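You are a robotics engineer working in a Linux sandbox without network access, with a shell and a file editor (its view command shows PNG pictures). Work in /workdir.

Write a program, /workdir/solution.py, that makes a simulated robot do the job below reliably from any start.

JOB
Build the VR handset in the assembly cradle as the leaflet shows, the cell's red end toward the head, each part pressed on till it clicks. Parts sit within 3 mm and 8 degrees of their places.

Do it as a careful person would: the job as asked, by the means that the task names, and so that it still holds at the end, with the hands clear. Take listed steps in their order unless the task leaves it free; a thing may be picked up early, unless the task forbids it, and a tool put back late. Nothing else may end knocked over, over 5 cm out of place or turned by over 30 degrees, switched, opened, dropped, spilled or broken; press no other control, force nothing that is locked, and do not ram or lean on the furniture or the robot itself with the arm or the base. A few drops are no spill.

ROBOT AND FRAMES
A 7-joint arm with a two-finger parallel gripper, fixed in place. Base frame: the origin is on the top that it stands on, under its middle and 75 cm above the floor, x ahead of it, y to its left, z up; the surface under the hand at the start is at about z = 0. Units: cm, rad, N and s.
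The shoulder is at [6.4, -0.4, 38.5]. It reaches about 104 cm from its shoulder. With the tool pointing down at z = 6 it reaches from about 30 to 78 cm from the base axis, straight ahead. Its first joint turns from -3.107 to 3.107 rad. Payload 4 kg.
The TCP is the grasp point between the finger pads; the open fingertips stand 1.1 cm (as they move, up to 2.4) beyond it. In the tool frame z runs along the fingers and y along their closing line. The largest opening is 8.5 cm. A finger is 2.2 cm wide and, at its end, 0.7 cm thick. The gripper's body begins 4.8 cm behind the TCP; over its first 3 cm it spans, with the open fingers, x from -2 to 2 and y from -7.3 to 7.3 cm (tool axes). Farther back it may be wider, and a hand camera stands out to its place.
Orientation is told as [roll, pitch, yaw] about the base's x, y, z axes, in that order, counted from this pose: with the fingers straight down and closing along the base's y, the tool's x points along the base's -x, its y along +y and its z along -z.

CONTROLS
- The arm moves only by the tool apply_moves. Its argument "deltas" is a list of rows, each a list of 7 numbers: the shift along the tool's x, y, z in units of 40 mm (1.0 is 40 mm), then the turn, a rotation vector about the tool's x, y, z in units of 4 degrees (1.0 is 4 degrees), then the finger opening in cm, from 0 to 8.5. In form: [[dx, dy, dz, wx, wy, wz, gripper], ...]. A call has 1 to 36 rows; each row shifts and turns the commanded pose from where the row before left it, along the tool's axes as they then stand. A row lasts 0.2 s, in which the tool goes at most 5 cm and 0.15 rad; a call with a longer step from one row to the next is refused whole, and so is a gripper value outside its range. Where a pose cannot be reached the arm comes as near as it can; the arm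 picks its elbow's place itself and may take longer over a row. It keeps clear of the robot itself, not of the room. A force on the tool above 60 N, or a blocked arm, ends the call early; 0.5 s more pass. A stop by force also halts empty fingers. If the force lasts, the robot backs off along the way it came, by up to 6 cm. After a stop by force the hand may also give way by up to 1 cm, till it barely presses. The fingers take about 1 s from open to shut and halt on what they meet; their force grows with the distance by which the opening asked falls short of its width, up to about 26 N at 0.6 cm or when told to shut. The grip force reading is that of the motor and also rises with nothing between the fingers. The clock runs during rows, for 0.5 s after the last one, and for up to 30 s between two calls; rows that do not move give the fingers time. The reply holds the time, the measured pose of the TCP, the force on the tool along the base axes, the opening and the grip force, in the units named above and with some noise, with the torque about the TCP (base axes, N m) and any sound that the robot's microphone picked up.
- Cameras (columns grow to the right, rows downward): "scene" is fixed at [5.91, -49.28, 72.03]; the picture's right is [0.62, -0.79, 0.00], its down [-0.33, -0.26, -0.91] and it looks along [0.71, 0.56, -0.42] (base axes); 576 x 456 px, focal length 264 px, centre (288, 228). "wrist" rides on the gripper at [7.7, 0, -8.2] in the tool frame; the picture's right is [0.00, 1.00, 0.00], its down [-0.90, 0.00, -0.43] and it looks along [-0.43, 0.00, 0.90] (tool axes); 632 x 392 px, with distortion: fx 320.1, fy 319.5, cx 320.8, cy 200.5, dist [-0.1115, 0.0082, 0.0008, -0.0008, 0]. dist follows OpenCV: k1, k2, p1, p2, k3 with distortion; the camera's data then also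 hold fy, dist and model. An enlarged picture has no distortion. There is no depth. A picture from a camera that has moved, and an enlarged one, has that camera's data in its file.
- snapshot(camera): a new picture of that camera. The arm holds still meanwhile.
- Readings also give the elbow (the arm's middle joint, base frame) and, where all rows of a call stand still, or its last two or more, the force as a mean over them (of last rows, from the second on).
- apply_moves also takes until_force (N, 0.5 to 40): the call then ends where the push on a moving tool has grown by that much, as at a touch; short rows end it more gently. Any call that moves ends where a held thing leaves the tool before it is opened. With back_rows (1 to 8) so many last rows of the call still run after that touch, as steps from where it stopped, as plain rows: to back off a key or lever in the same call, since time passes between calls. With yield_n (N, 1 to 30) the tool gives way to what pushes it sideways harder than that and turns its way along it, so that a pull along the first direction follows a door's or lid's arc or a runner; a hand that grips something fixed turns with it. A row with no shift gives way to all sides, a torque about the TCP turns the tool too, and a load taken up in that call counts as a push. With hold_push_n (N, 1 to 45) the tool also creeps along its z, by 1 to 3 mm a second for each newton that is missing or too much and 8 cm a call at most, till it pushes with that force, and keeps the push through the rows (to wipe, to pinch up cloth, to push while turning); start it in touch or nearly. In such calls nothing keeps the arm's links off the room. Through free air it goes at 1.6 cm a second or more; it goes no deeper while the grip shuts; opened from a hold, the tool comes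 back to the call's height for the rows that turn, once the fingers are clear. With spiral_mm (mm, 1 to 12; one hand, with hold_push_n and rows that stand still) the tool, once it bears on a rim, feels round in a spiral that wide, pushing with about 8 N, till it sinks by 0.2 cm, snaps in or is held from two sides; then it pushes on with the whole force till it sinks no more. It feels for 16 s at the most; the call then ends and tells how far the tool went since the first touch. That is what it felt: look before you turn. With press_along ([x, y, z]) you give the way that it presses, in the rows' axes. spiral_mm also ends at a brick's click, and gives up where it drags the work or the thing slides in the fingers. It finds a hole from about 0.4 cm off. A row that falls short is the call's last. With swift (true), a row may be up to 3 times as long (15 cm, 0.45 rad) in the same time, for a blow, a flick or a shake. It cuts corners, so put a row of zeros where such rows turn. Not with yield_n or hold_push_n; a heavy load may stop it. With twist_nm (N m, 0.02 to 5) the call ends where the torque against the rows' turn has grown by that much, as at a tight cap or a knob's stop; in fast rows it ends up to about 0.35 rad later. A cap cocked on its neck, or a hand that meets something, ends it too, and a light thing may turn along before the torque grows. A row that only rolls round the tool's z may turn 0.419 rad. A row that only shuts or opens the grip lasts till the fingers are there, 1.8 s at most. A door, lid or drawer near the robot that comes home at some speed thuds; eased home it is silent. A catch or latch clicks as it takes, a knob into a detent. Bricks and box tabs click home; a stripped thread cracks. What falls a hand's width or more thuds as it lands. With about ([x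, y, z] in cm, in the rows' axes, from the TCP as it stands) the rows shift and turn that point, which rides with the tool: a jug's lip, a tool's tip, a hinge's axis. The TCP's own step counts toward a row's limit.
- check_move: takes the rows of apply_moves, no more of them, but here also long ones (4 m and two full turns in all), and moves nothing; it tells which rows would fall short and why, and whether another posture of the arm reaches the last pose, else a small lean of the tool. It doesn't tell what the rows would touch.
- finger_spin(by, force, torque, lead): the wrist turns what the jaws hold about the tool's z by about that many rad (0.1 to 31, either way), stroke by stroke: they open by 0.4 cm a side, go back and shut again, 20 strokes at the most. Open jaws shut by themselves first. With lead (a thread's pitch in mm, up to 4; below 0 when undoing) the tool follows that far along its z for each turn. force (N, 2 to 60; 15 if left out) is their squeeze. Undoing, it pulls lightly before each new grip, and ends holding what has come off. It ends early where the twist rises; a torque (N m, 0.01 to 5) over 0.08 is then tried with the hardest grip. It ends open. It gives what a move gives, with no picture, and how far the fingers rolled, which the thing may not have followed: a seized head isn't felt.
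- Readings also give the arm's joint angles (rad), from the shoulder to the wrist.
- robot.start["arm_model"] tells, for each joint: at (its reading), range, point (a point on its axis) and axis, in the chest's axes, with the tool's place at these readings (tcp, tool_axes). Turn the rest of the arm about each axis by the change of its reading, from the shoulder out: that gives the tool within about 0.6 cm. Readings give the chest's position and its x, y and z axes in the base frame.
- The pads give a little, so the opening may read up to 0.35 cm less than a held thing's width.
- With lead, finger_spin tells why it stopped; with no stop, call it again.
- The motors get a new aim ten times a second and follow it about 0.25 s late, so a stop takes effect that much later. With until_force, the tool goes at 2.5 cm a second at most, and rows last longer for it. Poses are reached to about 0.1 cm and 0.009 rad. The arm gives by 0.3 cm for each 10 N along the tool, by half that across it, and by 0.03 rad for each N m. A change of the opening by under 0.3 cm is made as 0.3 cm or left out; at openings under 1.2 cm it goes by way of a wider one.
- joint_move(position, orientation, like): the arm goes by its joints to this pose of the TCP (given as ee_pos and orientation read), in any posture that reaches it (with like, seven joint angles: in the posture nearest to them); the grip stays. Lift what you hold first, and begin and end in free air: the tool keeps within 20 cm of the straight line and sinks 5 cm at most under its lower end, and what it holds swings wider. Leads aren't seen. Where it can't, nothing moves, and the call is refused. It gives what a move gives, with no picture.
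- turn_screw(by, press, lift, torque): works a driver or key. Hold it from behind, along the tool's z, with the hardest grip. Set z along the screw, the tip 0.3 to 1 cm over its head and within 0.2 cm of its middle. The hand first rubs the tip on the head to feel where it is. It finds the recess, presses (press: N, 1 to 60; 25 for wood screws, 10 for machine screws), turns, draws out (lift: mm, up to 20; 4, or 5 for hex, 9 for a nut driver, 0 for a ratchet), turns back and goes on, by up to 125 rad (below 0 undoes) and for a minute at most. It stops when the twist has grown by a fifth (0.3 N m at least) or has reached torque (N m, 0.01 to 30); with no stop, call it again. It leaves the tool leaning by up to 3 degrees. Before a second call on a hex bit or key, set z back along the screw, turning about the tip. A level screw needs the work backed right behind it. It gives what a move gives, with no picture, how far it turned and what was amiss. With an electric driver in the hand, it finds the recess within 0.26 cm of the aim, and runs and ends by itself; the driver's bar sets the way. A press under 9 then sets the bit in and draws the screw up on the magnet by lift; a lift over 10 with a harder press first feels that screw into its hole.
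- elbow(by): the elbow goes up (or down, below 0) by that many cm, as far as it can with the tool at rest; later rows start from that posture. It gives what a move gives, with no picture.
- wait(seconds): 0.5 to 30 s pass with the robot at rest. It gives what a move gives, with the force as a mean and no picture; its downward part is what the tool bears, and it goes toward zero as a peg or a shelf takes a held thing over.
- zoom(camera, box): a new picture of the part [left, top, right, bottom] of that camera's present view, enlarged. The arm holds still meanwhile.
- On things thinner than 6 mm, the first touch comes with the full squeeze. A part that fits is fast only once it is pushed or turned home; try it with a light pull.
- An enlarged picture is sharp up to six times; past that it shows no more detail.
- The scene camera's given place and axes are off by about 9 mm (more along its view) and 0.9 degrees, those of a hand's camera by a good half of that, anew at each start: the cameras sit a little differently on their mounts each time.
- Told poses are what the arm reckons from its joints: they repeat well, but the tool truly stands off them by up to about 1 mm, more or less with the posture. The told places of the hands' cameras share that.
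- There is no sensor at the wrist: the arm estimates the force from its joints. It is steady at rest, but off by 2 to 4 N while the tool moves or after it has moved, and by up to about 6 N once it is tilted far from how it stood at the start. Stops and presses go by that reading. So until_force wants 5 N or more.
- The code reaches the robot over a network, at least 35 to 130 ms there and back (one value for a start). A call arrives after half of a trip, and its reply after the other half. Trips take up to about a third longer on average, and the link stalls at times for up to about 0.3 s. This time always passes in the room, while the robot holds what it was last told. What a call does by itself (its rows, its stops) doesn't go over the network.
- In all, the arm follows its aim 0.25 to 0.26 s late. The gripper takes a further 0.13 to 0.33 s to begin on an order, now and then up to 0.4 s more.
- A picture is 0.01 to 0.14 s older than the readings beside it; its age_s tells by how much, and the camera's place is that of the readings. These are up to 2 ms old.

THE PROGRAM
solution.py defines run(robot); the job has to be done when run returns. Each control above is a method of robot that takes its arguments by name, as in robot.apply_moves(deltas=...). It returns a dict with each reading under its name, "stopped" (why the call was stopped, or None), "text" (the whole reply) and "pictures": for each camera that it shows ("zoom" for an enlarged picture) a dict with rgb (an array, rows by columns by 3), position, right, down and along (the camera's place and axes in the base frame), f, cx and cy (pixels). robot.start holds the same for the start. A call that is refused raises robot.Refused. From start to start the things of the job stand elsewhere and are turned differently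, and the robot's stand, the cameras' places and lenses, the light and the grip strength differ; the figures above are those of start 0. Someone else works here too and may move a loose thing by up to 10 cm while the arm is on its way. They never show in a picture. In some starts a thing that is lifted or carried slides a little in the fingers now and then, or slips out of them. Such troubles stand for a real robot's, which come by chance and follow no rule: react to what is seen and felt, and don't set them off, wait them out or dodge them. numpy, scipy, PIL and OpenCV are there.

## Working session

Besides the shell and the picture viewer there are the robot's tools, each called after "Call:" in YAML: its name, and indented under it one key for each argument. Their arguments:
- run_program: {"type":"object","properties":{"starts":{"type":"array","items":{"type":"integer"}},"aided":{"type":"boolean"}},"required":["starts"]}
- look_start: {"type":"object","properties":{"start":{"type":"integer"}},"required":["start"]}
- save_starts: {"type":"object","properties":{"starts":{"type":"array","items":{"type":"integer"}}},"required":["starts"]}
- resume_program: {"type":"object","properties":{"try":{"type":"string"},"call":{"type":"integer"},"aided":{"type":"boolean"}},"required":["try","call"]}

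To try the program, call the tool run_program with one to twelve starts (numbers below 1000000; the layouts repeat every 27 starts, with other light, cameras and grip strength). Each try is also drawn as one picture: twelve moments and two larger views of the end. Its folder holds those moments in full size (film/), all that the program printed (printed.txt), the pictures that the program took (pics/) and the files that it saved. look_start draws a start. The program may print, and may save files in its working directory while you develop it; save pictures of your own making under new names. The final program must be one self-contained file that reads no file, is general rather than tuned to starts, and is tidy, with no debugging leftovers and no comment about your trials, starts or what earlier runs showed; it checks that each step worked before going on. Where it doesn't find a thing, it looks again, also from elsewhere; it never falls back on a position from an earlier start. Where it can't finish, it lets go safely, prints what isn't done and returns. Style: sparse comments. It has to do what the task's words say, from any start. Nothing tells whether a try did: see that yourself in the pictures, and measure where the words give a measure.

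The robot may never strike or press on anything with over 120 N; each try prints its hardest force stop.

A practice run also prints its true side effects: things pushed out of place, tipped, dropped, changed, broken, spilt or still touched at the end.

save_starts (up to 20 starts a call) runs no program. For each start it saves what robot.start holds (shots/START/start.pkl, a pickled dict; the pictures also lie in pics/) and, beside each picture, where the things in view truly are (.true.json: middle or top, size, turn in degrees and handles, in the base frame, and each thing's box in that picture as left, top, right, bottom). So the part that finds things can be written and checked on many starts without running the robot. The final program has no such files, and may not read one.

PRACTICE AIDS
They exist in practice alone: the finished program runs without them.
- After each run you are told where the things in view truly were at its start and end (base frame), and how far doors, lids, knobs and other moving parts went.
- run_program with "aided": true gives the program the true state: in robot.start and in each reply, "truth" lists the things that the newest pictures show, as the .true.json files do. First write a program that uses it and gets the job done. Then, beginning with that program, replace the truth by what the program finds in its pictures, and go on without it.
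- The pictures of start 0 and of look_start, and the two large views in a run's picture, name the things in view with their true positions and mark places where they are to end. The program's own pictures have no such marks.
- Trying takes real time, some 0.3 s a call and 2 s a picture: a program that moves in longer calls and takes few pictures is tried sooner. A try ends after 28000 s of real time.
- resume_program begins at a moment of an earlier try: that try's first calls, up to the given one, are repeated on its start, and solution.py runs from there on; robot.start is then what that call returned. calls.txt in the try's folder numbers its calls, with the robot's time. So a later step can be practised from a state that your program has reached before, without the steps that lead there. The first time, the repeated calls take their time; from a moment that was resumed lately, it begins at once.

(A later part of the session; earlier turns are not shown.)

```bash
cd /workdir && cat src/f_desk.py src/d_arm.py
```

```text
# ---------------------------------------------------------------- what is on the desk

LYING = (0.5, 0.5, 0.02, 0.002, 0.002, 0.15)
LEANING = (0.5, 0.5, 0.5, 0.2, 0.2, 0.2)


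class Thing:
    """Something with a shape, which looks the same again after a turn by `period`."""

    def __init__(self, name, shape, step, period=2 * pi, margin=0.06):
        self.name, self.shape, self.period, self.margin = name, shape, period, margin
        self.model = Model(*shape(), step)
        self.tall = self.model.half[2] > 3
        self.pose = None

    @property
    def middle(self):
        return apply(self.pose, self.model.centre)


@dataclass
class Grip:
    """Where the fingertips go on a part. A grip that isn't firm only serves to move the part."""
    x: float
    y: float
    z: float
    yaw: float
    width: float
    cost: float = 0.0
    firm: bool = True


class Part(Thing):
    """A part with its seat in the cradle, the force of its click, its grips and its spots to press on."""

    def __init__(self, name, shape, step, period, seat, click, grips, tops, falls=()):
        super().__init__(name, shape, step, period)
        self.seat, self.click, self.grips, self.tops = flat(*seat), click, grips, tops
        self.stances = [grounded(self.model, pose(turn=(0, pitch, 0)) @ pose(-self.model.centre)) for pitch in (0, *falls)]
        self.rolls = shape is cell_shape
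        self.drop = 0.75 * self.rolls  # the fingers have no room in the battery bay
        self.swerve = 0.6 * (shape is cover_shape)  # it has to pass close by the face plate
        self.proof = 0.64 if self.model.plain else 0.5
        self.sure = self.leans = self.fitted = False
        self.presses = 0

    def tidy(self, T):
        """The plainest of the poses that look alike."""
        if self.rolls:
            return T @ pose(self.model.centre, (-math.atan2(T[2, 1], T[2, 2]), 0, 0)) @ pose(-self.model.centre)
        if self.period == 0 and tilt(T) > 0.1:
            return T @ flat(yaw=math.atan2(T[2, 1], T[2, 0]))
        return T

    def stiffen(self, spread):
        """The spread for a fit, less the turn that a round part doesn't show."""
        return spread if self.period else (*spread[:5], 0.001)

    def squeezed(self, held, width):
        """The ways that the part may look between the fingers, which can flatten the rubber cap."""
        yield self.model
        if self.shape is cap_shape and width < 1.7:
            squash = inv(held) @ np.diag([1, width / 1.78, 1, 1]) @ held
            yield Model([Solid(solid.colour, apply(squash, solid.points)) for solid in self.model.solids], step=0.12)

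    def alike(self, T):
        return [T @ flat(yaw=yaw) for yaw in np.arange(0, 6.28, self.period or pi / 4)]


def round_grips(z, width, count, shifts=(0,), firm=9):
    return [Grip(s * math.cos(yaw), s * math.sin(yaw), z, yaw, width, s * s, abs(s) < firm)
            for yaw in np.arange(count) * pi / count for s in shifts]


def handset_parts():
    """The parts in the leaflet's order."""
    def key(name, y):
        return Part(name, key_shape, 0.12, pi / 2, (-3.55, y, 2.4), 11, round_grips(0.9, 1.3, 2, (0, 0.45, -0.45)),
                    round_grips(1.9, 0, 2), (pi / 2, pi))

    return [
        Part("lower shell", shell_shape, 0.2, 2 * pi, (0, 0, 0.6), 0,
             [Grip(-0.3, 0, 0.6, 0, 3.6), Grip(-2.75, 0, 1.0, 0, 5.8, 0.5), Grip(2.5, 0, 0.5, 0, 3.6, 1),
              Grip(-4.65, 0, 0.4, 0, 5.8, 1, False), Grip(5, 0, 0.3, 0, 3.6, 3, False)], [], (pi,)),
        Part("circuit board", board_shape, 0.2, 2 * pi, (-4.65, 0, 1.8), 14,
             [Grip(1.1, 0, 0.65, 0, 2.7), *(Grip(1.1, y, 0.65, pi / 2, 0.7, 1, False) for y in (1, -1))],
             [Grip(-0.6, 0, 0.46, pi / 2, 0)]),
        Part("stick module", module_shape, 0.12, pi / 2, (-5.65, 0, 2.02), 18, round_grips(0.45, 1.6, 2, (0, 0.45, -0.45)),
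             round_grips(2.39, 0, 2), (pi / 2,)),
        key("first key", 1), key("second key", -1),
        Part("face plate", plate_shape, 0.2, 2 * pi, (-4.65, 0, 1.9), 21, round_grips(0.7, 5.8, 2, (0, 1.4, -1.4), 1),
             [Grip(0, 0, 1.8, 0, 4.1)], (pi,)),
        Part("thumb cap", cap_shape, 0.12, 0, (-5.65, 0, 3.85), 11, round_grips(0.7, 1.8, 6), round_grips(1.56, 0, 2),
             (1.15, pi / 2, pi)),
        Part("cell", cell_shape, 0.2, 2 * pi, (2.75, 0, 1.45), 7,
             [Grip(x, 0, 0.28, 0, 1.38, abs(x), abs(x) < 1.1) for x in (0, 1, -1, 1.8, -1.8)], [Grip(0, 0, 1.38, 0, 0)]),
        Part("battery cover", cover_shape, 0.2, 2 * pi, (2.93, 0, 1.87), 19,
             [Grip(x, 0, 0.65, 0, 3.6, abs(x), abs(x) < 1.1) for x in (0, 1, -1, 2.5, -2.5)], round_grips(1.47, 0, 2), (pi,)),
    ]


class Desk:
    """What is known of the things on the desk, and the room that they leave the hand."""

    def __init__(self):
        self.parts = handset_parts()
        self.shell, self.board = self.parts[:2]
        self.caution = 1.0
        self.cradle = Thing("cradle", cradle_shape, 0.3)
        self.rest = Thing("parts rest", rest_shape, 0.3, margin=0.15)
        self.pedestal = Thing("pedestal", pedestal_shape, 1, margin=0.8)
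        self.pedestal.pose = np.eye(4)
        self.backdrop = Thing("backdrop", backdrop_shape, 1, margin=0.7)
        self.fixtures = [Thing("leaflet", leaflet_shape, 0.4, 0.7, 0.7), Thing("binders", binders_shape, 0.4, 0.3, 0.7),
                         Thing("stand", stand_shape, 0.4, 0, 0.6)]

    def things(self, but=()):
        loose = [part for part in self.parts[1:] if not part.fitted]
        known = (self.pedestal, self.backdrop, *self.fixtures, self.cradle, self.rest, self.shell, *loose)
        return [thing for thing in known if thing.pose is not None and thing not in but]

    def loose(self, but):
        return [part for part in self.parts if part is not but and part.pose is not None and not part.fitted]

    def screens(self, *low):
        """The tall things and these low ones, which may hide others, each with the doubt about its place."""
        return [(thing.model, thing.pose, 0.3 if thing.tall else 0.05) for thing in self.things()
                if thing.tall or thing in low]

    def handset(self):
        return [self.shell] * self.shell.fitted

    def room(self, model, T, but=()):
        """For each thing near the model, the room that is left beyond its margin; None stands for the desk top."""
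        gaps = {thing: gap(model, T, thing.model, thing.pose) - self.caution * thing.margin for thing in self.things(but)}
        return {**gaps, None: lowest(model, T) - 0.1}

    def map_fixtures(self, views):
        frame = self.cradle.pose
        for thing in self.fixtures:
            others, starts = self.screens(), []
            height = thing.model.points[:, 2].min()
            for view, aside in itertools.product(views, (-22, 0, 22)):
                tile = frame @ flat(apply(inv(frame), view.eye)[0] + aside, 10)
                ground = Ground(view, tile, (max(thing.model.half[0] + 8, 24), 30), others, height)
                starts += [T for _, T in ground.search(thing.model, [flat(yaw=-thing.period / 2)], [thing.period], 2)]
            rating, T = best_fit(views, thing.model, starts, (2, 2, *LYING[2:]), (2, 1.5, 1, 0.6, 0.4, 0.25), others)
            thing.pose = T if rating > 0.38 else None
        self.backdrop.pose = frame

    def recognise(self, view, thing, near, stances, height=0.0):
        """The best rating and pose of a thing lying about there, at this height."""
        ground = Ground(view, flat(*near), [thing.model.radius + 1.8] * 2, self.screens(), height)
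        starts = [T for stance in stances
                  for _, T in ground.search(thing.model, [raised(stance, height)], [self.turn(thing, stance)], 2)]
        return best_fit([view], thing.model, starts, LYING, (0.4, 0.3, 0.2, 0.12, 0.08), self.screens(*self.handset()))

    def seat_fits(self, view, part, seat):
        """Ratings and poses of a part that lies more or less deep in its seat."""
        spread, others = part.stiffen((0.2, 0.2, 0.02, 0.02, 0.02, 0.05)), self.screens(self.cradle, *self.handset())
        heights = (0, 0.2, 0.4, 0.6) if part.click else (0,)
        return [best_fit([view], part.model, [raised(seat, z)], spread, others=others) for z in heights]

    def triangulate(self, views, part, starts):
        """The best rating and pose of a part that may lean or lie on something, seen from several sides."""
        model, others, reaches = part.model, self.screens(*self.handset()), (0.5, 0.35, 0.25, 0.18, 0.12, 0.1)

        def rocked(T):
            pivot = pose(apply(T, model.centre))
            tipped = [pivot @ pose(turn=turn) @ inv(pivot) @ T for turn in circle(0.3, 0, n=4)]
            rating, T = best_fit(views, model, [T, *tipped], LEANING, reaches, others)
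            if tilt(part.tidy(T)) < 0.75:
                return rating, T
            sunk = any(gap(model, T, thing.model, thing.pose) < -0.3 for thing in self.handset())
            return (rating - 0.06) * (not sunk), T

        rating, T = top(map(rocked, starts))
        for _ in range(2):
            rating, T = top([(rating, T), rocked(T)])
        alike = [grounded(model, start) for start in starts if abs(tilt(start) - tilt(part.tidy(T))) < 0.3]
        level = best_fit(views, model, alike, LYING, reaches, others)
        if alike and level[0] > rating - 0.06 and self.lies_free(part, level[1], -0.15):
            return level
        if rating > 0.2:
            half_hidden = best_fit(views, model, [T], LEANING, reaches[2:], self.screens(*self.things([part])))
            rating, T = top([(rating, T), half_hidden])
        return rating, raised(T, max(-lowest(model, T), 0))

    def height_at(self, point, radius):
        """How high the low things within this radius of a point reach."""
        wires = np.vstack([apply(thing.pose, thing.model.wires) for thing in self.things() if not thing.tall])
        return wires[norm((wires - point)[:, :2]) < radius + 4, 2].max(initial=0)

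    @staticmethod
    def turn(thing, stance):
        return thing.period if abs(stance[2, 2]) > 0.99 else 2 * pi

    def sightings(self, grounds, thing, stances):
        """Where the thing seems to lie in these patches, best first."""
        turns, height = [self.turn(thing, stance) for stance in stances], grounds[0].height
        rough = ranked((score, ground.view, T) for ground in grounds
                       for score, T in ground.search(thing.model, [raised(T, height) for T in stances], turns, 4))[:8]
        fits = [self.recognise(view, thing, apply(T, thing.model.centre), stances, height)
                for score, view, T in rough if score > max(0.05, 0.3 * rough[0][0])]
        return ranked((rating * (0.6 if self.taken(thing, T) else 1), T) for rating, T in fits
                      if rating > 0.1 and not self.is_twin(thing, T))

    def hints(self, view, spot, part):
        """Rated points at which the part may lie, on the desk round a spot or on the handset."""
        grounds = [Ground(view, flat(*spot, heading(view.tool)), (16, 22), self.screens())]
        if self.shell.fitted and view.inside(view.project(apply(self.shell.pose, self.shell.model.corners))).any():
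            grounds += [Ground(view, self.shell.pose, (11, 7), self.screens(), z) for z in (1.1, 2.3, 3.7)]
        return [(rating, apply(T, part.model.centre))
                for ground in grounds for rating, T in self.sightings([ground], part, part.stances)]

    def taken(self, thing, T):
        """Whether a small thing at this pose would lie inside another."""
        middle = apply(T, [thing.model.centre])
        return thing.model.radius < 2 and any(
            (abs(apply(inv(other.pose), middle) - other.model.centre) < other.model.half + (0, 0, 1)).all()
            for other in self.things([thing, *self.handset()]) if not other.tall)

    def is_twin(self, thing, T):
        middle = apply(T, thing.model.centre)
        twins = [part for part in self.parts if part.shape is thing.shape and part is not thing and part.pose is not None]
        return any(norm((twin.middle - middle)[:2]) < 1.1 for twin in twins)

    def map_parts(self, grounds):
        for thing in sorted([self.rest, *self.parts], key=lambda thing: -thing.model.radius):
            for rating, T in self.sightings(grounds, thing, [np.eye(4)])[:1]:
                thing.pose, thing.sure = T, rating > 0.45
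        for part in self.parts:
            part.sure = part.sure and self.lies_free(part, part.pose)

    def lies_free(self, part, T, least=0.2):
        return all(room > least for thing, room in self.room(part.model, T, [part, *self.fixtures]).items() if thing)

    def host(self, part):
        """The loose part in which this one is caught, as only the thin board can be."""
        if part is self.board and not self.shell.fitted:
            for other in self.loose(part):
                if other.model.radius > part.model.radius and gap(part.model, part.pose, other.model, other.pose) < -0.14:
                    return other
        return None

    def seat_under(self, part, T):
        """The part's seat, if at this pose it lies in it."""
        for seat in part.alike(self.cradle.pose @ part.seat):
            miss = inv(seat) @ T
            most = (0.35, 1.0, 0.2) if part.click else (0.22, 0.2, 0.025)
            if norm(miss[:2, 3]) < most[0] and miss[2, 3] < most[1] and tilt(miss) < most[2]:
                if abs(heading(miss)) < most[2] or not part.period:
                    return seat
        return None

    def join(self, part, seat):
        """Counts the part as fitted, and from now on as one piece with the shell."""
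        part.fitted, part.pose = True, seat
        solids, loops = self.shell.shape()
        for other in self.parts[1:]:
            if other.fitted:
                place, (own_solids, own_loops) = inv(self.shell.seat) @ other.seat, other.shape()
                solids += [Solid(None, apply(place, solid.points), edges=solid.edges) for solid in own_solids]
                loops += [apply(place, loop) for loop in own_loops]
        self.shell.model = Model(solids, loops, 0.17)


# ---------------------------------------------------------------- the robot

FLIP = np.diag([-1.0, 1.0, -1.0, 1.0])
OPEN = 8.5
HAND_LENGTH = 30.95
STIFFNESS = 22


class Setback(Exception):
    """A step went wrong in a way that a new look and another try may mend."""


def down(x=0.0, y=0.0, z=0.0, yaw=0.0):
    return flat(x, y, z, yaw) @ FLIP


def raised(T, height):
    return flat(z=height) @ T


def backed(tool):
    """The pose from which the hand comes in along its fingers."""
    return tool @ flat(z=3.6 / min(tool[2, 2], -0.6))


def fingertip(width):
    """How far the fingertips stand beyond the TCP at this opening."""
    return math.sqrt(5.71 ** 2 - (width / 2 - 0.58) ** 2) - 3.284


def finger_solids(width):
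    y, z = width / 2, fingertip(width)
    outlines = [(1.1, [(y, z), (y + 0.72, z), (y + 0.72, z - 3.75), (y, z - 3.75)]),
                (0.75, [(y + 0.7, z - 0.55), (y + 1.35, z - 0.55), (y + 2.2, z - 4), (y + 0.7, z - 4)]),
                (1.4, [(y + 0.2, z - 3.7), (y + 1.6, z - 3.4), (y + 3.1, z - 4.4), (6.5 + width / 20, -6.3 - width / 5),
                       (6.3, -7.6 - width / 4.5), (3, -9.3), (y + 0.2, z - 5)]),
                (2.0, [(y + 0.1, z - 4.1), (y + 1.3, z - 4.1), (2, -8.7), (0.7, -8.7)])]
    return [Solid(None, [(x, side * a, b) for a, b in outline for x in (-half, half)], edges=False)
            for half, outline in outlines for side in (1, -1)]


@functools.cache
def finger_model(width):
    return Model(finger_solids(width), step=0.8)


@functools.cache
def hand_model(width):
    camera = [(x, y, z) for x, z in ((3.7, -12.9), (3.7, -11.6), (6.3, -9), (8.8, -7.9), (9.9, -10.3), (7.5, -11.6))
              for y in (-1.35, 1.35)]
    body = [prism(circle(3.85, -10.1, n=16), -24), prism(circle(4.8, -24, n=12), -35), box(-2, 2, -4.1, 4.1, -10.1, -4.8),
            box(0, 7.9, -4.6, 4.6, -16.9, -14), box(-5.5, -3, -1.65, 1.65, -12.1, -8.2), camera]
    return Model(finger_solids(width) + [Solid(None, piece, edges=False) for piece in body], step=0.8)


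class Arm:
    """Sends rows, and keeps count of the commanded pose from which they start."""

    def __init__(self, robot):
        self.robot = robot
        joints = np.array(robot.start["arm_model"]["point"]) + robot.start["chest position"]
        self.axis = joints[0, :2]
        self.shoulder = np.r_[self.axis, joints[1, 2]]
        self.grip = OPEN
        self.clicked = False
        self.read(robot.start)
        self.aim = self.tool

    def read(self, reply):
        self.tool = pose(reply["ee_pos"], Rotation.from_euler("xyz", reply["orientation"]).as_rotvec()) @ FLIP
        self.joints = np.array(reply["joint angles"])
        self.width = reply["gripper_width"]
        self.stopped = reply["stopped"]
        self.listen(reply)

    def listen(self, reply):
        self.clicked |= "snap" in (reply.get("heard") or "")

    def polar(self, T):
        """Reach, bearing, height, the hand's spin against the bearing, and its lean."""
        x, y = T[:2, 3] - self.axis
        bearing = math.atan2(y, x)
        upright = T @ FLIP
        lean = unit(np.cross((0, 0, 1), upright[:3, 2])) * tilt(upright)
        spin = wrap(heading(pose(turn=-lean) @ upright) - bearing - pi)
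        return np.r_[math.hypot(x, y), bearing, T[2, 3], spin, apply(flat(yaw=-bearing), lean)[:2]]

    def cartesian(self, polar):
        reach, bearing, z, spin, *lean = polar
        return flat(*self.axis, z, bearing) @ pose((reach, 0, 0), (*lean, 0)) @ down(yaw=spin + pi)

    def strain(self, T):
        """How awkward a pose is for the arm: 0 at ease, infinite where it can't be reached."""
        reach, bearing, _, spin, *_ = self.polar(T)
        wrist = apply(T, (0, 0, -HAND_LENGTH)) - self.shoulder
        stretch = norm(wrist)
        if not (24.5 < stretch < 72.3 and abs(spin) < 2.9 and abs(bearing) < 2.1 and norm(wrist[:2]) > 18):
            return math.inf
        return (max(abs(spin) - 1.7, 0) ** 2 + max(stretch - 69, 27 - stretch, 0) ** 2 / 5
                + 0.05 * abs(spin) + 20 * max(abs(bearing) - 1.6, 0) ** 2)

    def way(self, start, goal, step=4.0):
        """Poses from start to goal, round the base and within the wrist's range."""
        a, b = self.polar(start), self.polar(goal)
        if abs(a[3] - self.polar(self.aim)[3]) < 0.5 and a[3] * self.joints[6] < -4:
            a[3] += math.copysign(2 * pi, self.joints[6])
        d = b - a
        length = norm((d[0], d[1] * max(a[0], b[0]), d[2]))
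        turn = abs(d[1] + d[3]) + norm(d[4:]) + abs(d[1]) * max(norm(a[4:]), norm(b[4:]))
        n = math.ceil(max(length / step, turn / 0.135, 0.5))
        return [self.cartesian(a + d * k / n) for k in range(1, n + 1)]

    def send(self, poses, **options):
        """Follows the poses, one a row. Tells whether the arm got through all of them."""
        for first in range(0, len(poses), 36):
            chunk = poses[first:first + 36]
            steps = [twist(inv(a) @ b) for a, b in zip([self.aim] + chunk, chunk)]
            rows = [[*(s[:3] / 4).tolist(), *(np.degrees(s[3:]) / 4).tolist(), float(self.grip)] for s in steps]
            self.read(self.robot.apply_moves(deltas=rows, **options))
            if self.stopped:
                self.aim = self.tool
                return False
            self.aim = chunk[-1]
        return True

    def go(self, *goals, step=4.0):
        """Moves through free air, with a pause at each goal."""
        legs = [self.way(a, b, step) for a, b in zip((self.aim, *goals), goals)]
        if not self.send([T for leg in legs for T in leg + leg[-1:]]):
            raise Setback(self.stopped)
        error = twist(inv(self.aim) @ self.tool)
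        if norm(error[:3]) > 0.8 or norm(error[3:]) > 0.06:
            self.aim = self.tool
            raise Setback("the arm fell short of a pose")
        slack = np.repeat((0.06, 0.006), 3)
        error -= 0.8 * np.clip(error, -slack, slack)
        self.aim = self.aim @ pose(error[:3], error[3:])

    def feel(self, goal, force=6, step=0.2):
        """Creeps straight toward the goal until something is touched. Returns the way that was left."""
        left = goal[:3, 3] - self.aim[:3, 3]
        slow = pose(-unit(left) * min(norm(left), 1.2)) @ goal
        self.send(self.way(self.aim, slow, 0.5) + self.way(slow, goal, step), until_force=force)
        return norm(goal[:3, 3] - self.tool[:3, 3])

    def withdraw(self):
        self.send(self.way(self.aim, backed(self.aim), 1.2))

    def spiral(self, force):
        """Feels round for the hole under what is held, and pushes it in."""
        rows, downward = [[0.0] * 6 + [self.grip]] * 2, (-self.aim[2, :3]).tolist()
        self.read(self.robot.apply_moves(deltas=rows, hold_push_n=force, spiral_mm=4, press_along=downward))
        self.take_posture(self.joints)

        self.grip = min(opening, OPEN)
        self.send([self.aim])

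    def raise_elbow(self):
        if abs(self.joints[2]) > 0.6:
            self.read(self.robot.elbow(by=25))

    def take_posture(self, joints):
        """Comes as near to these joint angles as may be, with the tool where it is and no longer pushing."""
        orientation = Rotation.from_matrix((self.tool @ FLIP)[:3, :3]).as_euler("xyz")
        with contextlib.suppress(self.robot.Refused):
            self.read(self.robot.joint_move(position=self.tool[:3, 3].tolist(), orientation=orientation.tolist(),
                                            like=[float(angle) for angle in joints]))
        self.aim = self.tool


class Camera:
    """The hand camera, whose true place on its mount is worked out from pictures of the cradle."""

    def __init__(self, arm):
        self.arm = arm
        self.lens = arm.robot.snapshot(camera="wrist")["pictures"]["wrist"]
        self.size = np.array(self.lens["rgb"].shape[1::-1])
        axes = np.column_stack([self.lens[axis] for axis in ("right", "down", "along")])
        self.told = inv(arm.tool) @ pose(self.lens["position"], Rotation.from_matrix(axes).as_rotvec())
        self.mount, self.zoom = self.told, 1.0
        self.desk = np.median(self.lens["rgb"], axis=(0, 1))

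    def pixels(self, tool, points):
        seen = apply(inv(tool @ self.mount), points)
        xy = np.clip(seen[:, :2] / np.maximum(seen[:, 2:], 1), -1.3, 1.3)
        r2 = (xy ** 2).sum(1, keepdims=True)
        k1, k2 = self.lens["dist"][:2]
        return xy * (1 + k1 * r2 + k2 * r2 * r2) * self.lens["f"] + (self.lens["cx"], self.lens["cy"])

    def shoot(self, points=None):
        """A picture enlarged to these points, or of the whole view."""
        low, high = np.zeros(2), self.size
        if points is not None:
            uv = np.clip(self.pixels(self.arm.tool, points), 0, self.size)
            span = self.size * np.clip(((np.ptp(uv, axis=0) + 12) / self.size).max(), 1 / 6, 1)
            low = np.clip((uv.min(0) + uv.max(0) - span) / 2, 0, self.size - span)
            high = low + span
        reply = self.arm.robot.zoom(camera="wrist", box=[int(v) for v in (*low, *high)])
        self.arm.listen(reply)
        view = View(reply["pictures"]["zoom"], self.arm.tool, self)
        view.blockers.append((finger_model(round(self.arm.width, 1)), self.arm.tool, 0.08))
        return view

    def calibrate(self, views, model, start):
        """Fits the mount and the lens together with the pose of a thing seen from several sides."""
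        def unpack(x):
            return self.told @ pose(x[:3], x[3:6]), 1 + x[6], start @ flat(*x[7:])

        def misses(x):
            mount, zoom, T = unpack(x)
            return np.concatenate([m.misses(inv(m.view.tool @ mount) @ T, zoom / self.zoom) for m in matches])

        x = np.zeros(11)
        spread = [0.5] * 3 + [0.01] * 3 + [0.005, 2, 2, 0.01, 0.1]
        loose = [settle(view, model, start)[1] for view in views]
        for reach in (0.1, 0.1, 0.06, 0.04, 0.03):
            matches = [m for m in (view.match(model, T, reach) for view, T in zip(views, loose)) if m]
            for softness in (100, 10, 3, 1) if not x.any() else (1,):
                x = robust_fit(lambda y: misses(y) / softness, np.concatenate([m.strength for m in matches]), x, spread)
            self.mount, self.zoom, T = unpack(x)
            loose = [T] * len(views)
        return T
```

```bash
cd /workdir && cat src/b_models.py dev/x6_common.py dev/x6.py dev/z_debug.py; cat dev/build.sh
```

```text
# ---------------------------------------------------------------- the things of the job
# A part's origin is under its middle; once fitted, its x points from the head to the handle's end.

def cradle_shape():
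    plate = [rect(-9.15 + d, 9.15 - d, -4.5 + d, 4.5 - d, z, 0.2)
             for d, z in ((0, 0.15), (0, 0.41), (0.03, 0.51), (0.1, 0.575), (0.2, 0.6))]
    solids = [Solid(None, *plate), Solid(None, box(-11.33, 11.33, -1.2, 1.2, 0, 0.28))]
    stop = np.vstack([box(0, 0.74, -0.7, 0.7, 0.6, 1.19), rect(0.3, 0.74, -0.7, 0.7, 1.61)])
    for s in (1, -1):
        solids.append(Solid(None, prism(circle(0.45, 0.28, 10.35 * s, 0, 8), 0.6), edges=False))
        for x, y, yaw in ((7.61 * s, 0, (1 - s) * pi / 2), (-4.65, 2.96 * s, s * pi / 2), (6.34, 1.86 * s, s * pi / 2)):
            solids.append(Solid("orange", apply(flat(x, y, 0, yaw), stop)))
    return solids, []


def shell_shape():
    head, handle = rect(-7.55, -1.75, -2.9, 2.9, 0, 0.58), rect(-1.75, 7.55, -1.8, 1.8, 0, (0.62, 0, 0, 0.62))
    solids = [Solid("shade", prism(ring, 0.35), edges=False) for ring in (head, handle)]
    walls = [(-7.54, -7.2, -2.5, 2.5), (-2.1, -1.76, -2.5, 2.5), (-2, -1.35, -1.7, 1.7), (7.15, 7.54, -1.4, 1.4)]
    foot = np.vstack([head, handle[5:], handle[:5]])
    plus = [apply(flat(-0.7, 0, 0.38, k * pi / 2), [(0.07, -0.07, 0), (0.4, -0.07, 0), (0.4, 0.07, 0)]) for k in range(4)]
    loops = [foot, foot + (0, 0, 1.7), square(2.54, 1.7, -4.65, 0, 0.2), rect(-1.34, 7.135, -1.44, 1.44, 1.7, 0.2),
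             np.vstack(plus), rect(5.9, 6.7, -0.07, 0.07, 0.38)]
    for s in (1, -1):
        walls += [(-7.15, -2.15, 2.55 * s, 2.89 * s), (-2, 7.15, 1.45 * s, 1.79 * s)]
        solids += [Solid("shade", prism(circle(0.355, 0.3, x, 1.6 * s, 12), 1.2)) for x in (-6.36, -2.95)]
        solids.append(Solid("shade", box(2.75 + 2.57 * s, 2.75 + 2.82 * s, -0.4, 0.4, 0.3, 1.9), edges=False))
        loops += [rect(x - 0.305, x + 0.305, 0.87 * s, 1.045 * s, 1.68) for x in (1.15, 4.35)]
    return solids + [Solid("pale", box(*wall, 0, 1.69), edges=False) for wall in walls], loops


def board_shape():
    solids = [Solid("green", prism(square(2.14, 0), 0.16)), Solid("black", box(-1, -0.2, 1.3, 1.9, 0.16, 0.26))]
    solids += [Solid("black", apply(flat(-1, 0, 0, k * pi / 2), box(0.85, 1, -1, 1, 0.16, 0.46)), edges=False)
               for k in range(4)]
    loops = [square(half, z, -1) for half in (0.845, 1.0) for z in (0.16, 0.46)]
    loops += [rect(x - 0.08, x + 0.08, -1.81, -1.47, 0.26) for x in (-1.02, -0.72, -0.42, -0.12)]
    for s in (1, -1):
        solids.append(Solid("black", prism(square(0.59, 0.16, 1.1, s), 0.565)))
        solids.append(Solid("shade", prism(square(0.353, 0.565, 1.1, s), 1.13), square(0.2, 1.32, 1.1, s)))
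        loops += [circle(0.217, 0.16, -1.72, 1.61 * s, 10)] + [square(0.11, 0.165, x, s / 2) for x in (-1.5, -1, -0.5)]
    return solids, loops


def module_shape():
    solids = [Solid("metal", prism(square(0.8, 0), 1.12)),
              Solid("black", prism(square(0.63, 1.1), 1.13), edges=False),
              Solid("black", prism(circle(0.366, 1.12, n=12), 1.75)),
              Solid("black", prism(circle(0.205, 1.75, n=12), 2.21), circle(0.1, 2.39, n=12))]
    panel = [(0.81, y, z) for y, z in ((-0.505, 0.21), (0.505, 0.21), (0.505, 0.98), (-0.505, 0.98))]
    return solids, [square(0.63, 1.13)] + [apply(flat(yaw=k * pi / 2), panel) for k in range(4)]


def key_shape():
    socket = square(0.39, -0.005)
    body = Solid("teal", square(0.635, 0), square(0.651, 1.78), square(0.53, 1.9))
    return [body, Solid("hole", prism(socket, 0.1), edges=False)], [socket]


def plate_shape():
    solids = [Solid("pale", prism(square(2.9, 0.4, radius=0.52), 1.8)),
              Solid("shade", prism(square(2.45, 0), 0.4), edges=False)]
    holes = [circle(0.612, 1.805, -1, 0, 12)] + [square(0.736, 1.805, 1.1, s, 0.08) for s in (1, -1)]
    return solids + [Solid("hole", prism(hole, 1.7), edges=False) for hole in holes], holes


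def cap_shape():
    rings = [circle(r, z) for r, z in ((0.77, 0.69), (0.86, 0.73), (0.905, 0.82), (0.905, 1.36), (0.85, 1.49),
                                       (0.7, 1.56))]
    return [Solid("black", prism(circle(0.55, 0), 0.75)), Solid("black", *rings)], []


def cell_shape():
    lying = pose((0, 0, 0.7), (0, pi / 2, 0))
    pieces = ((None, 0.25, -2.5, -2.325), ("red", 0.68, -2.325, -1.085), ("black", 0.68, -1.085, 2.5))
    return [Solid(colour, apply(lying, prism(circle(r, a), b))) for colour, r, a, b in pieces], []


def cover_shape():
    solids = [Solid("pale", prism(rect(-4.6, 4.6, -1.79, 1.79, 0.4, (0.6, 0, 0, 0.6)), 1.47)),
              Solid("shade", box(-4.15, 4.15, -1.35, 1.35, 0, 0.4), edges=False)]
    stripes = [rect(x - 0.094, x + 0.094, -1.695, 1.695, 1.53) for x in (2.215, 2.715, 3.215)]
    return solids + [Solid("stripe", prism(stripe, 1.45), edges=False) for stripe in stripes], stripes


def rest_shape():
    pieces = [(-6.5, 6.5, -3, 3, 0, 0.3), (-5.1, -2.3, -1.4, 1.4, 0.3, 1.5), (2.2, 5, 0.7, 1, 0.3, 1),
              (2.2, 5, -1, -0.7, 0.3, 1)]
    return [Solid("wood", box(*piece)) for piece in pieces], []


def leaflet_shape():
    sheet = Solid("paper", rect(-21, 21, -5.95, -5.65, 0.05), rect(-21, 21, 1.8, 2.1, 28.45))
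    return [sheet, Solid(None, rect(-21, 21, -5.6, 5.9, 0), rect(-20, 20, 1, 1.1, 24), edges=False)], []


def binders_shape():
    return [Solid("blue", box(-1.1, 1.1, -11.1, 11.1, 0.8, 17.6)),
            Solid(None, box(1.2, 26, -11, 11, 0.8, 17.5), edges=False),
            Solid("wood", box(-3.2, 25.2, -9, 9, 0, 0.8)),
            Solid("wood", box(-3, -1.3, 5.6, 7.6, 0.8, 5)), Solid("wood", box(-3, -1.3, -7.6, -5.6, 0.8, 5))], []


def stand_shape():
    return [Solid("grey", prism(circle(12.5, 11, n=48), 12)), Solid(None, prism(circle(4, 0), 11), edges=False)], []


def pedestal_shape():
    pieces = [box(-12, 12.2, -13, 21.6, 6.4, 10.6), prism(circle(11, 0), 6.4), prism(circle(3.2, 10, -5.8, 16.8, 8), 90)]
    return [Solid(None, piece, edges=False) for piece in pieces], []


def backdrop_shape():
    """The space behind the leaflet, where the desk's divider stands."""
    return [Solid(None, box(-9, 70, 23.5, 40, 0, 39), edges=False)], []

np.set_printoptions(suppress=True, precision=2, linewidth=200)
class X:
    def __init__(self, robot):
        self.robot = robot
        if "arm_model" not in robot.start:
            robot.start["arm_model"] = {"point": [[6, 0, -20], [6, 0, 0]]}
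        self.arm = Arm(robot); self.arm.grip = 0 if robot.start["gripper_force"] > 5 else self.arm.width
        self.scene = robot.snapshot(camera="scene")["pictures"]["scene"]; self.ims = []
    def show(self, tag, pic=True):
        arm, s = self.arm, self.scene
        r = self.robot.wait(seconds=0.5); arm.read(r); T = {}
        if pic:
            p = np.array([s["right"], s["down"], s["along"]]) @ (apply(arm.tool, (0, 0, 3)) - s["position"]); u = p[:2] / p[2] * s["f"] + (s["cx"], s["cy"])
            a = self.robot.zoom(camera="scene", box=[int(v) for v in (u[0] - 32, u[1] - 24, u[0] + 32, u[1] + 24)])
            b = self.robot.zoom(camera="wrist", box=[120, 130, 520, 392])
            im = np.vstack([cv2.resize(np.uint8(q["pictures"]["zoom"]["rgb"]), (360, 250)) for q in (a, b)])[:, :, ::-1].copy()
            cv2.putText(im, tag, (3, 14), 0, .5, (0, 255, 255), 1); self.ims.append(im)
            ims = self.ims + [im * 0] * (-len(self.ims) % 4)
            cv2.imwrite("m.png", np.vstack([np.hstack(ims[i:i + 4]) for i in range(0, len(ims), 4)]))
            T = {t["name"]: t for q in (a, b) for t in q.get("truth") or []}
        print(tag, "z%.2f" % arm.tool[2, 3], "F", r["wrist_force"], "M", r["torque"], "w", arm.width, *[f"{n[:4]} {T[n]['centre']} y{T[n]['yaw']} t{T[n]['tilt']}" for n in ("circuit board", "face plate") if n in T])
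        return T
def about(point, turn): return pose(point, turn) @ pose(-np.array(point))
def carry(x):
    arm = x.arm; at = (56, -3) if arm.tool[1, 3] > 0 else (36, -33)
    goal = flat(*at, 0, 1.0 if at[1] > -10 else 0.5) @ flat(*-arm.aim[:2, 3]) @ arm.aim
    arm.go(raised(arm.aim, 5), raised(goal, 5), goal, step=2)
    T = x.show("start"); b, p = np.array(T["circuit board"]["centre"]), np.array(T["face plate"]["centre"])
    d = unit((p - b) * (1, 1, 0))
    return b, p, d, np.cross((0, 0, 1), d), T
def run(robot):
    x = X(robot); arm = x.arm
    b, p, d, axis, T = carry(x); far = p * (1, 1, 0) + 2.9 * d
    home = arm.aim
    tilted = about(far, 0.45 * axis) @ home
    arm.go(raised(home, 1), raised(tilted, 0.5), step=1); x.show("tilted")
    for k in (0.1, 0.2, 0.3, 0.45):
        at = apply(about(far, (0.45 - k) * axis), b); now = apply(about(far, 0.45 * axis), b)
        arm.send(arm.way(arm.aim, pose(at - now) @ tilted, 0.15), until_force=30); x.show(f"bend {k}")
    arm.send(arm.way(arm.aim, raised(arm.aim, -0.5), 0.15), until_force=30); x.show("more")
    arm.send(arm.way(arm.aim, raised(arm.aim, 4), 0.5)); x.show("lifted")


# ---- development only
import pickle, sys, time as _time
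np.set_printoptions(suppress=True, precision=2, linewidth=200)
_LOG = []; _B = []
def _wrap(cls, name, after):
    f = getattr(cls, name) if cls else globals()[name]
    def g(*a, **k):
        r = f(*a, **k); 
        try: after(r, sys._getframe(1).f_code.co_name, *a)
        except Exception as e: _p("DEBUG ERROR", name, repr(e))
        return r
    setattr(cls, name, g) if cls else globals().__setitem__(name, g)
def _p(*a): print(f"  {getattr(_B[0].arm, 't', 0):.0f}", *a, file=_F, flush=True)
def _T(T): return "None" if T is None else f"{T[:3,3]} y{math.degrees(heading(T)):.1f} t{math.degrees(tilt(T)):.1f}"
def _name(m): return next((t.name for t in (_B[0].desk.cradle, _B[0].desk.rest, *_B[0].desk.fixtures, *_B[0].desk.parts) if t.model is m), "assembly")
def _read(r, c, arm, reply): arm.t = reply["time"]; arm.reply = reply
def _shoot(v, c, cam, *a):
    v.n = len(_LOG); v.fits = []
    _LOG.append(dict(tag=c, jpg=cv2.imencode(".jpg", np.uint8(v.rgb), [1, 96])[1], f=v.told_f, cx=v.middle[0] + .5, cy=v.middle[1] + .5, tool=v.tool, width=cam.arm.width, fits=v.fits, t=cam.arm.t))
def _fit(r, c, views, model, starts, *a, **k):
    if c in ("settle", "rocked", "triangulate") or c == "recognise" and (sys._getframe(3).f_code.co_name == "sightings" or r[0] < 0.15): return
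    for v in views: v.fits.append((_name(model), *r))
    _p(c, f"#{views[-1].n}", _name(model), f"{r[0]:.2f}", _T(r[1]), *(["d", twist(inv(starts[0]) @ r[1]) * [1, 1, 1, 57, 57, 57]] if c in ("aim_grasp", "seat_fits", "park") else []))
def _held(r, c, view, model, held, width):
    name = _B[0].load.part.name; view.fits.append((name, r[0], view.tool @ r[1])); _LOG[view.n]["held"] = held
    P = flat(z=fingertip(width) - 0.4); _p("in_hand", f"#{view.n}", name, f"{r[0]:.2f}", "slip", twist(inv(P) @ r[1] @ inv(held) @ P) * [1, 1, 1, 57, 57, 57])
_S = []
def _ref(r, c, views, *a, **k):
    if "check_shell" in (c, sys._getframe(3).f_code.co_name):
        _S.append(r)
        if len(_S) == 5:
            T, s = max(_S, key=lambda f: f[1]); _S.clear(); d = _B[0].desk
            _p("shell", f"#{views[0].n} {s:.2f}", twist(inv(d.cradle.pose @ d.shell.seat) @ T) * [1, 1, 1, 57, 57, 57])
_wrap(None, "held_fit", _held); _wrap(None, "refine", _ref)
_wrap(Arm, "spiral", lambda r, c, arm, *a: _p("SPIRAL", _F_(arm), repr(arm.reply["text"][:260])))
_wrap(Arm, "take_posture", lambda r, c, arm, *a: _p("POSTURE", c, arm.joints, _F_(arm)))
def _F_(arm): return f"z{arm.tool[2,3]:.2f} F{arm.reply['wrist_force']} w{arm.width} g{arm.reply['gripper_force']} {'CLICK' if arm.clicked else ''}"
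_wrap(Arm, "read", _read); _wrap(Camera, "shoot", _shoot); _wrap(None, "best_fit", _fit)
_wrap(Arm, "feel", lambda r, c, arm, *a: _p(c, f"feel left {r:.2f}", _F_(arm)))
_wrap(Arm, "send", lambda r, c, arm, *a, **k: (c in ("press", "set_grip") or arm.reply.get("heard") or "out of reach" in arm.reply["text"] or arm.stopped and c != "feel") and _p(c, _F_(arm), arm.reply.get("heard") or "", arm.stopped or "", "OUTOFREACH" * ("out of reach" in arm.reply["text"])))
_wrap(Builder, "travel", lambda r, c, b, *a: _p(c, "at", b.arm.polar(b.arm.tool), "j", b.arm.joints))
_wrap(Desk, "sightings", lambda r, c, d, g, t, s: _p("sight", t.name, [f"{x:.2f} {T[:2,3]}" for x, T in r[:3]]))
_wrap(Planner, "move", lambda m, c, *a, **k: _p("MOVE", m and f"{m.part.name} {m.purpose} cost {m.cost:.1f} open {m.opening:.1f} blockers {[b.name for b in m.blockers]} held {twist(FLIP @ m.grasp.held)}"))
_wrap(Camera, "calibrate", lambda r, c, cam, *a: _p("cal", _T(r), twist(inv(cam.told) @ cam.mount) * [1, 1, 1, 57, 57, 57], round(cam.zoom, 4)))
def _tri(r, c, d, views, part, starts):
    for v in views: v.fits.append((part.name, *r))
    _p("triangulate", f"#{views[-1].n}", part.name, f"{r[0]:.2f}", _T(r[1]))
_wrap(Desk, "triangulate", _tri)
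_init = Builder.__init__
def _i(self, robot): _B.append(self); _init(self, robot)
Builder.__init__ = _i
_run = run; _print = print
def print(*a, **k):
    _print(*a, **k)
    if "file" not in k: _p("***", *a)
def run(robot):
    global _F
    _F = open("trace.txt", "w")
    try: _run(robot)
    finally:
        c = _B[0].camera
        pickle.dump((_LOG, c.told, c.mount, c.zoom, c.desk, _B[0].desk.cradle.pose), open("dbg.pkl", "wb")); _print("cpu", round(_time.process_time()))
#!/bin/bash
# build.sh [extra files...] : a-d sources + extras
cd /workdir; cat "$@" > solution.py; python3 -m py_compile solution.py
```

```bash
cd /workdir && dev/build.sh src/*.py dev/z_debug.py
```

```text
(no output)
```

Call:
run_program:
  starts: [80,54]

```text
start 80: the program ran to its end; ended at 314 s after 206 calls; force stops 0; side effects: none; picture: runs/034_start80/film.png
truly, at the start (base frame, cm): lower shell middle [65.7, -3.6, 1.0], turned 133.0 degrees; circuit board middle [14.9, 27.5, 0.7], turned 84.0 degrees; stick module middle [32.7, 27.1, 1.2], turned -160.0 degrees; square key middle [36.1, 21.7, 1.0], turned 55.0 degrees; square key middle [47.3, 10.9, 1.0], turned 88.0 degrees; face plate middle [72.4, 17.1, 0.9], turned 34.0 degrees; thumb cap middle [25.9, 18.2, 0.8], turned 42.0 degrees; battery cell middle [43.0, 17.2, 1.3], turned -135.0 degrees; battery cover middle [81.2, -0.5, 0.8], turned -121.0 degrees; label printer plug middle [9.5, 51.5, 3.2], turned 180.0 degrees; ballpoint pen middle [28.6, 64.1, 6.4], turned -180.0 degrees; ballpoint pen middle [28.7, 66.5, 6.4], turned 180.0 degrees; pen pot middle [29.5, 65.0, 4.9], turned 180.0 degrees; label printer cord middle [10.9, 61.1, 1.6]; parts rest middle [26.5, 11.5, 0.8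], turned 0.0 degrees; leaflet middle [62.0, 37.2, 14.2], turned 0.0 degrees
truly, at the end (base frame, cm): lower shell middle [50.1, 18.5, 1.6], turned 0.0 degrees; circuit board middle [45.5, 18.6, 2.5], turned 0.0 degrees; stick module middle [44.5, 18.6, 3.2], turned -90.0 degrees; square key middle [46.6, 17.5, 3.4], turned 90.0 degrees; square key middle [46.6, 19.5, 3.4], turned 90.0 degrees; face plate middle [45.5, 18.6, 2.8], turned 0.0 degrees; thumb cap middle [44.5, 18.6, 4.6], turned 43.0 degrees; battery cover middle [53.0, 18.5, 2.7], turned 0.0 degrees; leaflet middle [62.0, 37.2, 14.2], turned 0.0 degrees; parts rest middle [26.5, 11.5, 0.8], turned 0.0 degrees; blue binder middle [91.5, 18.5, 9.2], turned 0.0 degrees
lower shell: fitted
circuit board: fitted
stick module: fitted
first key: fitted
second key: fitted
face plate: fitted
thumb cap: fitted
cell: fitted
battery cover: fitted
The handset is built.
cpu 42

start 54: the program ran to its end; ended at 350 s after 212 calls; force stops 0; side effects: none; picture: runs/034_start54/film.png
truly, at the start (base frame, cm): lower shell middle [64.8, 1.1, 1.0], turned 111.0 degrees; circuit board middle [31.7, 34.1, 0.7], turned -29.0 degrees; stick module middle [26.1, 17.4, 1.2], turned 17.0 degrees; square key middle [50.0, 22.9, 1.0], turned 96.0 degrees; square key middle [21.3, 19.2, 1.0], turned 159.0 degrees; face plate middle [28.6, 27.5, 0.9], turned 22.0 degrees; thumb cap middle [42.0, 1.9, 0.8], turned 65.0 degrees; battery cell middle [45.0, 9.1, 0.7], turned -131.0 degrees; battery cover middle [74.2, 13.2, 0.8], turned 92.0 degrees
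truly, at the end (base frame, cm): lower shell middle [40.2, 18.5, 1.6], turned 0.0 degrees; circuit board middle [35.6, 18.5, 2.5], turned 0.0 degrees; stick module middle [34.6, 18.5, 3.2], turned 0.0 degrees; square key middle [36.7, 17.5, 3.4], turned 180.0 degrees; square key middle [36.7, 19.5, 3.4], turned 90.0 degrees; face plate middle [35.6, 18.5, 2.8], turned 0.0 degrees; thumb cap middle [34.6, 18.5, 4.6], turned 64.0 degrees; battery cover middle [43.1, 18.5, 2.7], turned 0.0 degrees; leaflet middle [57.6, 36.1, 14.2], turned -3.0 degrees; parts rest middle [16.5, 11.5, 0.8], turned 0.0 degrees; blue binder middle [81.5, 18.5, 9.2], turned 0.0 degrees
truly, parts that move: right black folder cover flap turns from 0 (shut) to 180 (open) degrees: -0 at the start, -0 to -0 on the way, -0 at the end
lower shell: fitted
circuit board: too little room beside the circuit board
circuit board: fitted
stick module: fitted
first key: fitted
second key: fitted
face plate: fitted
thumb cap: fitted
cell: fitted
battery cover: fitted
The handset is built.
cpu 48
```

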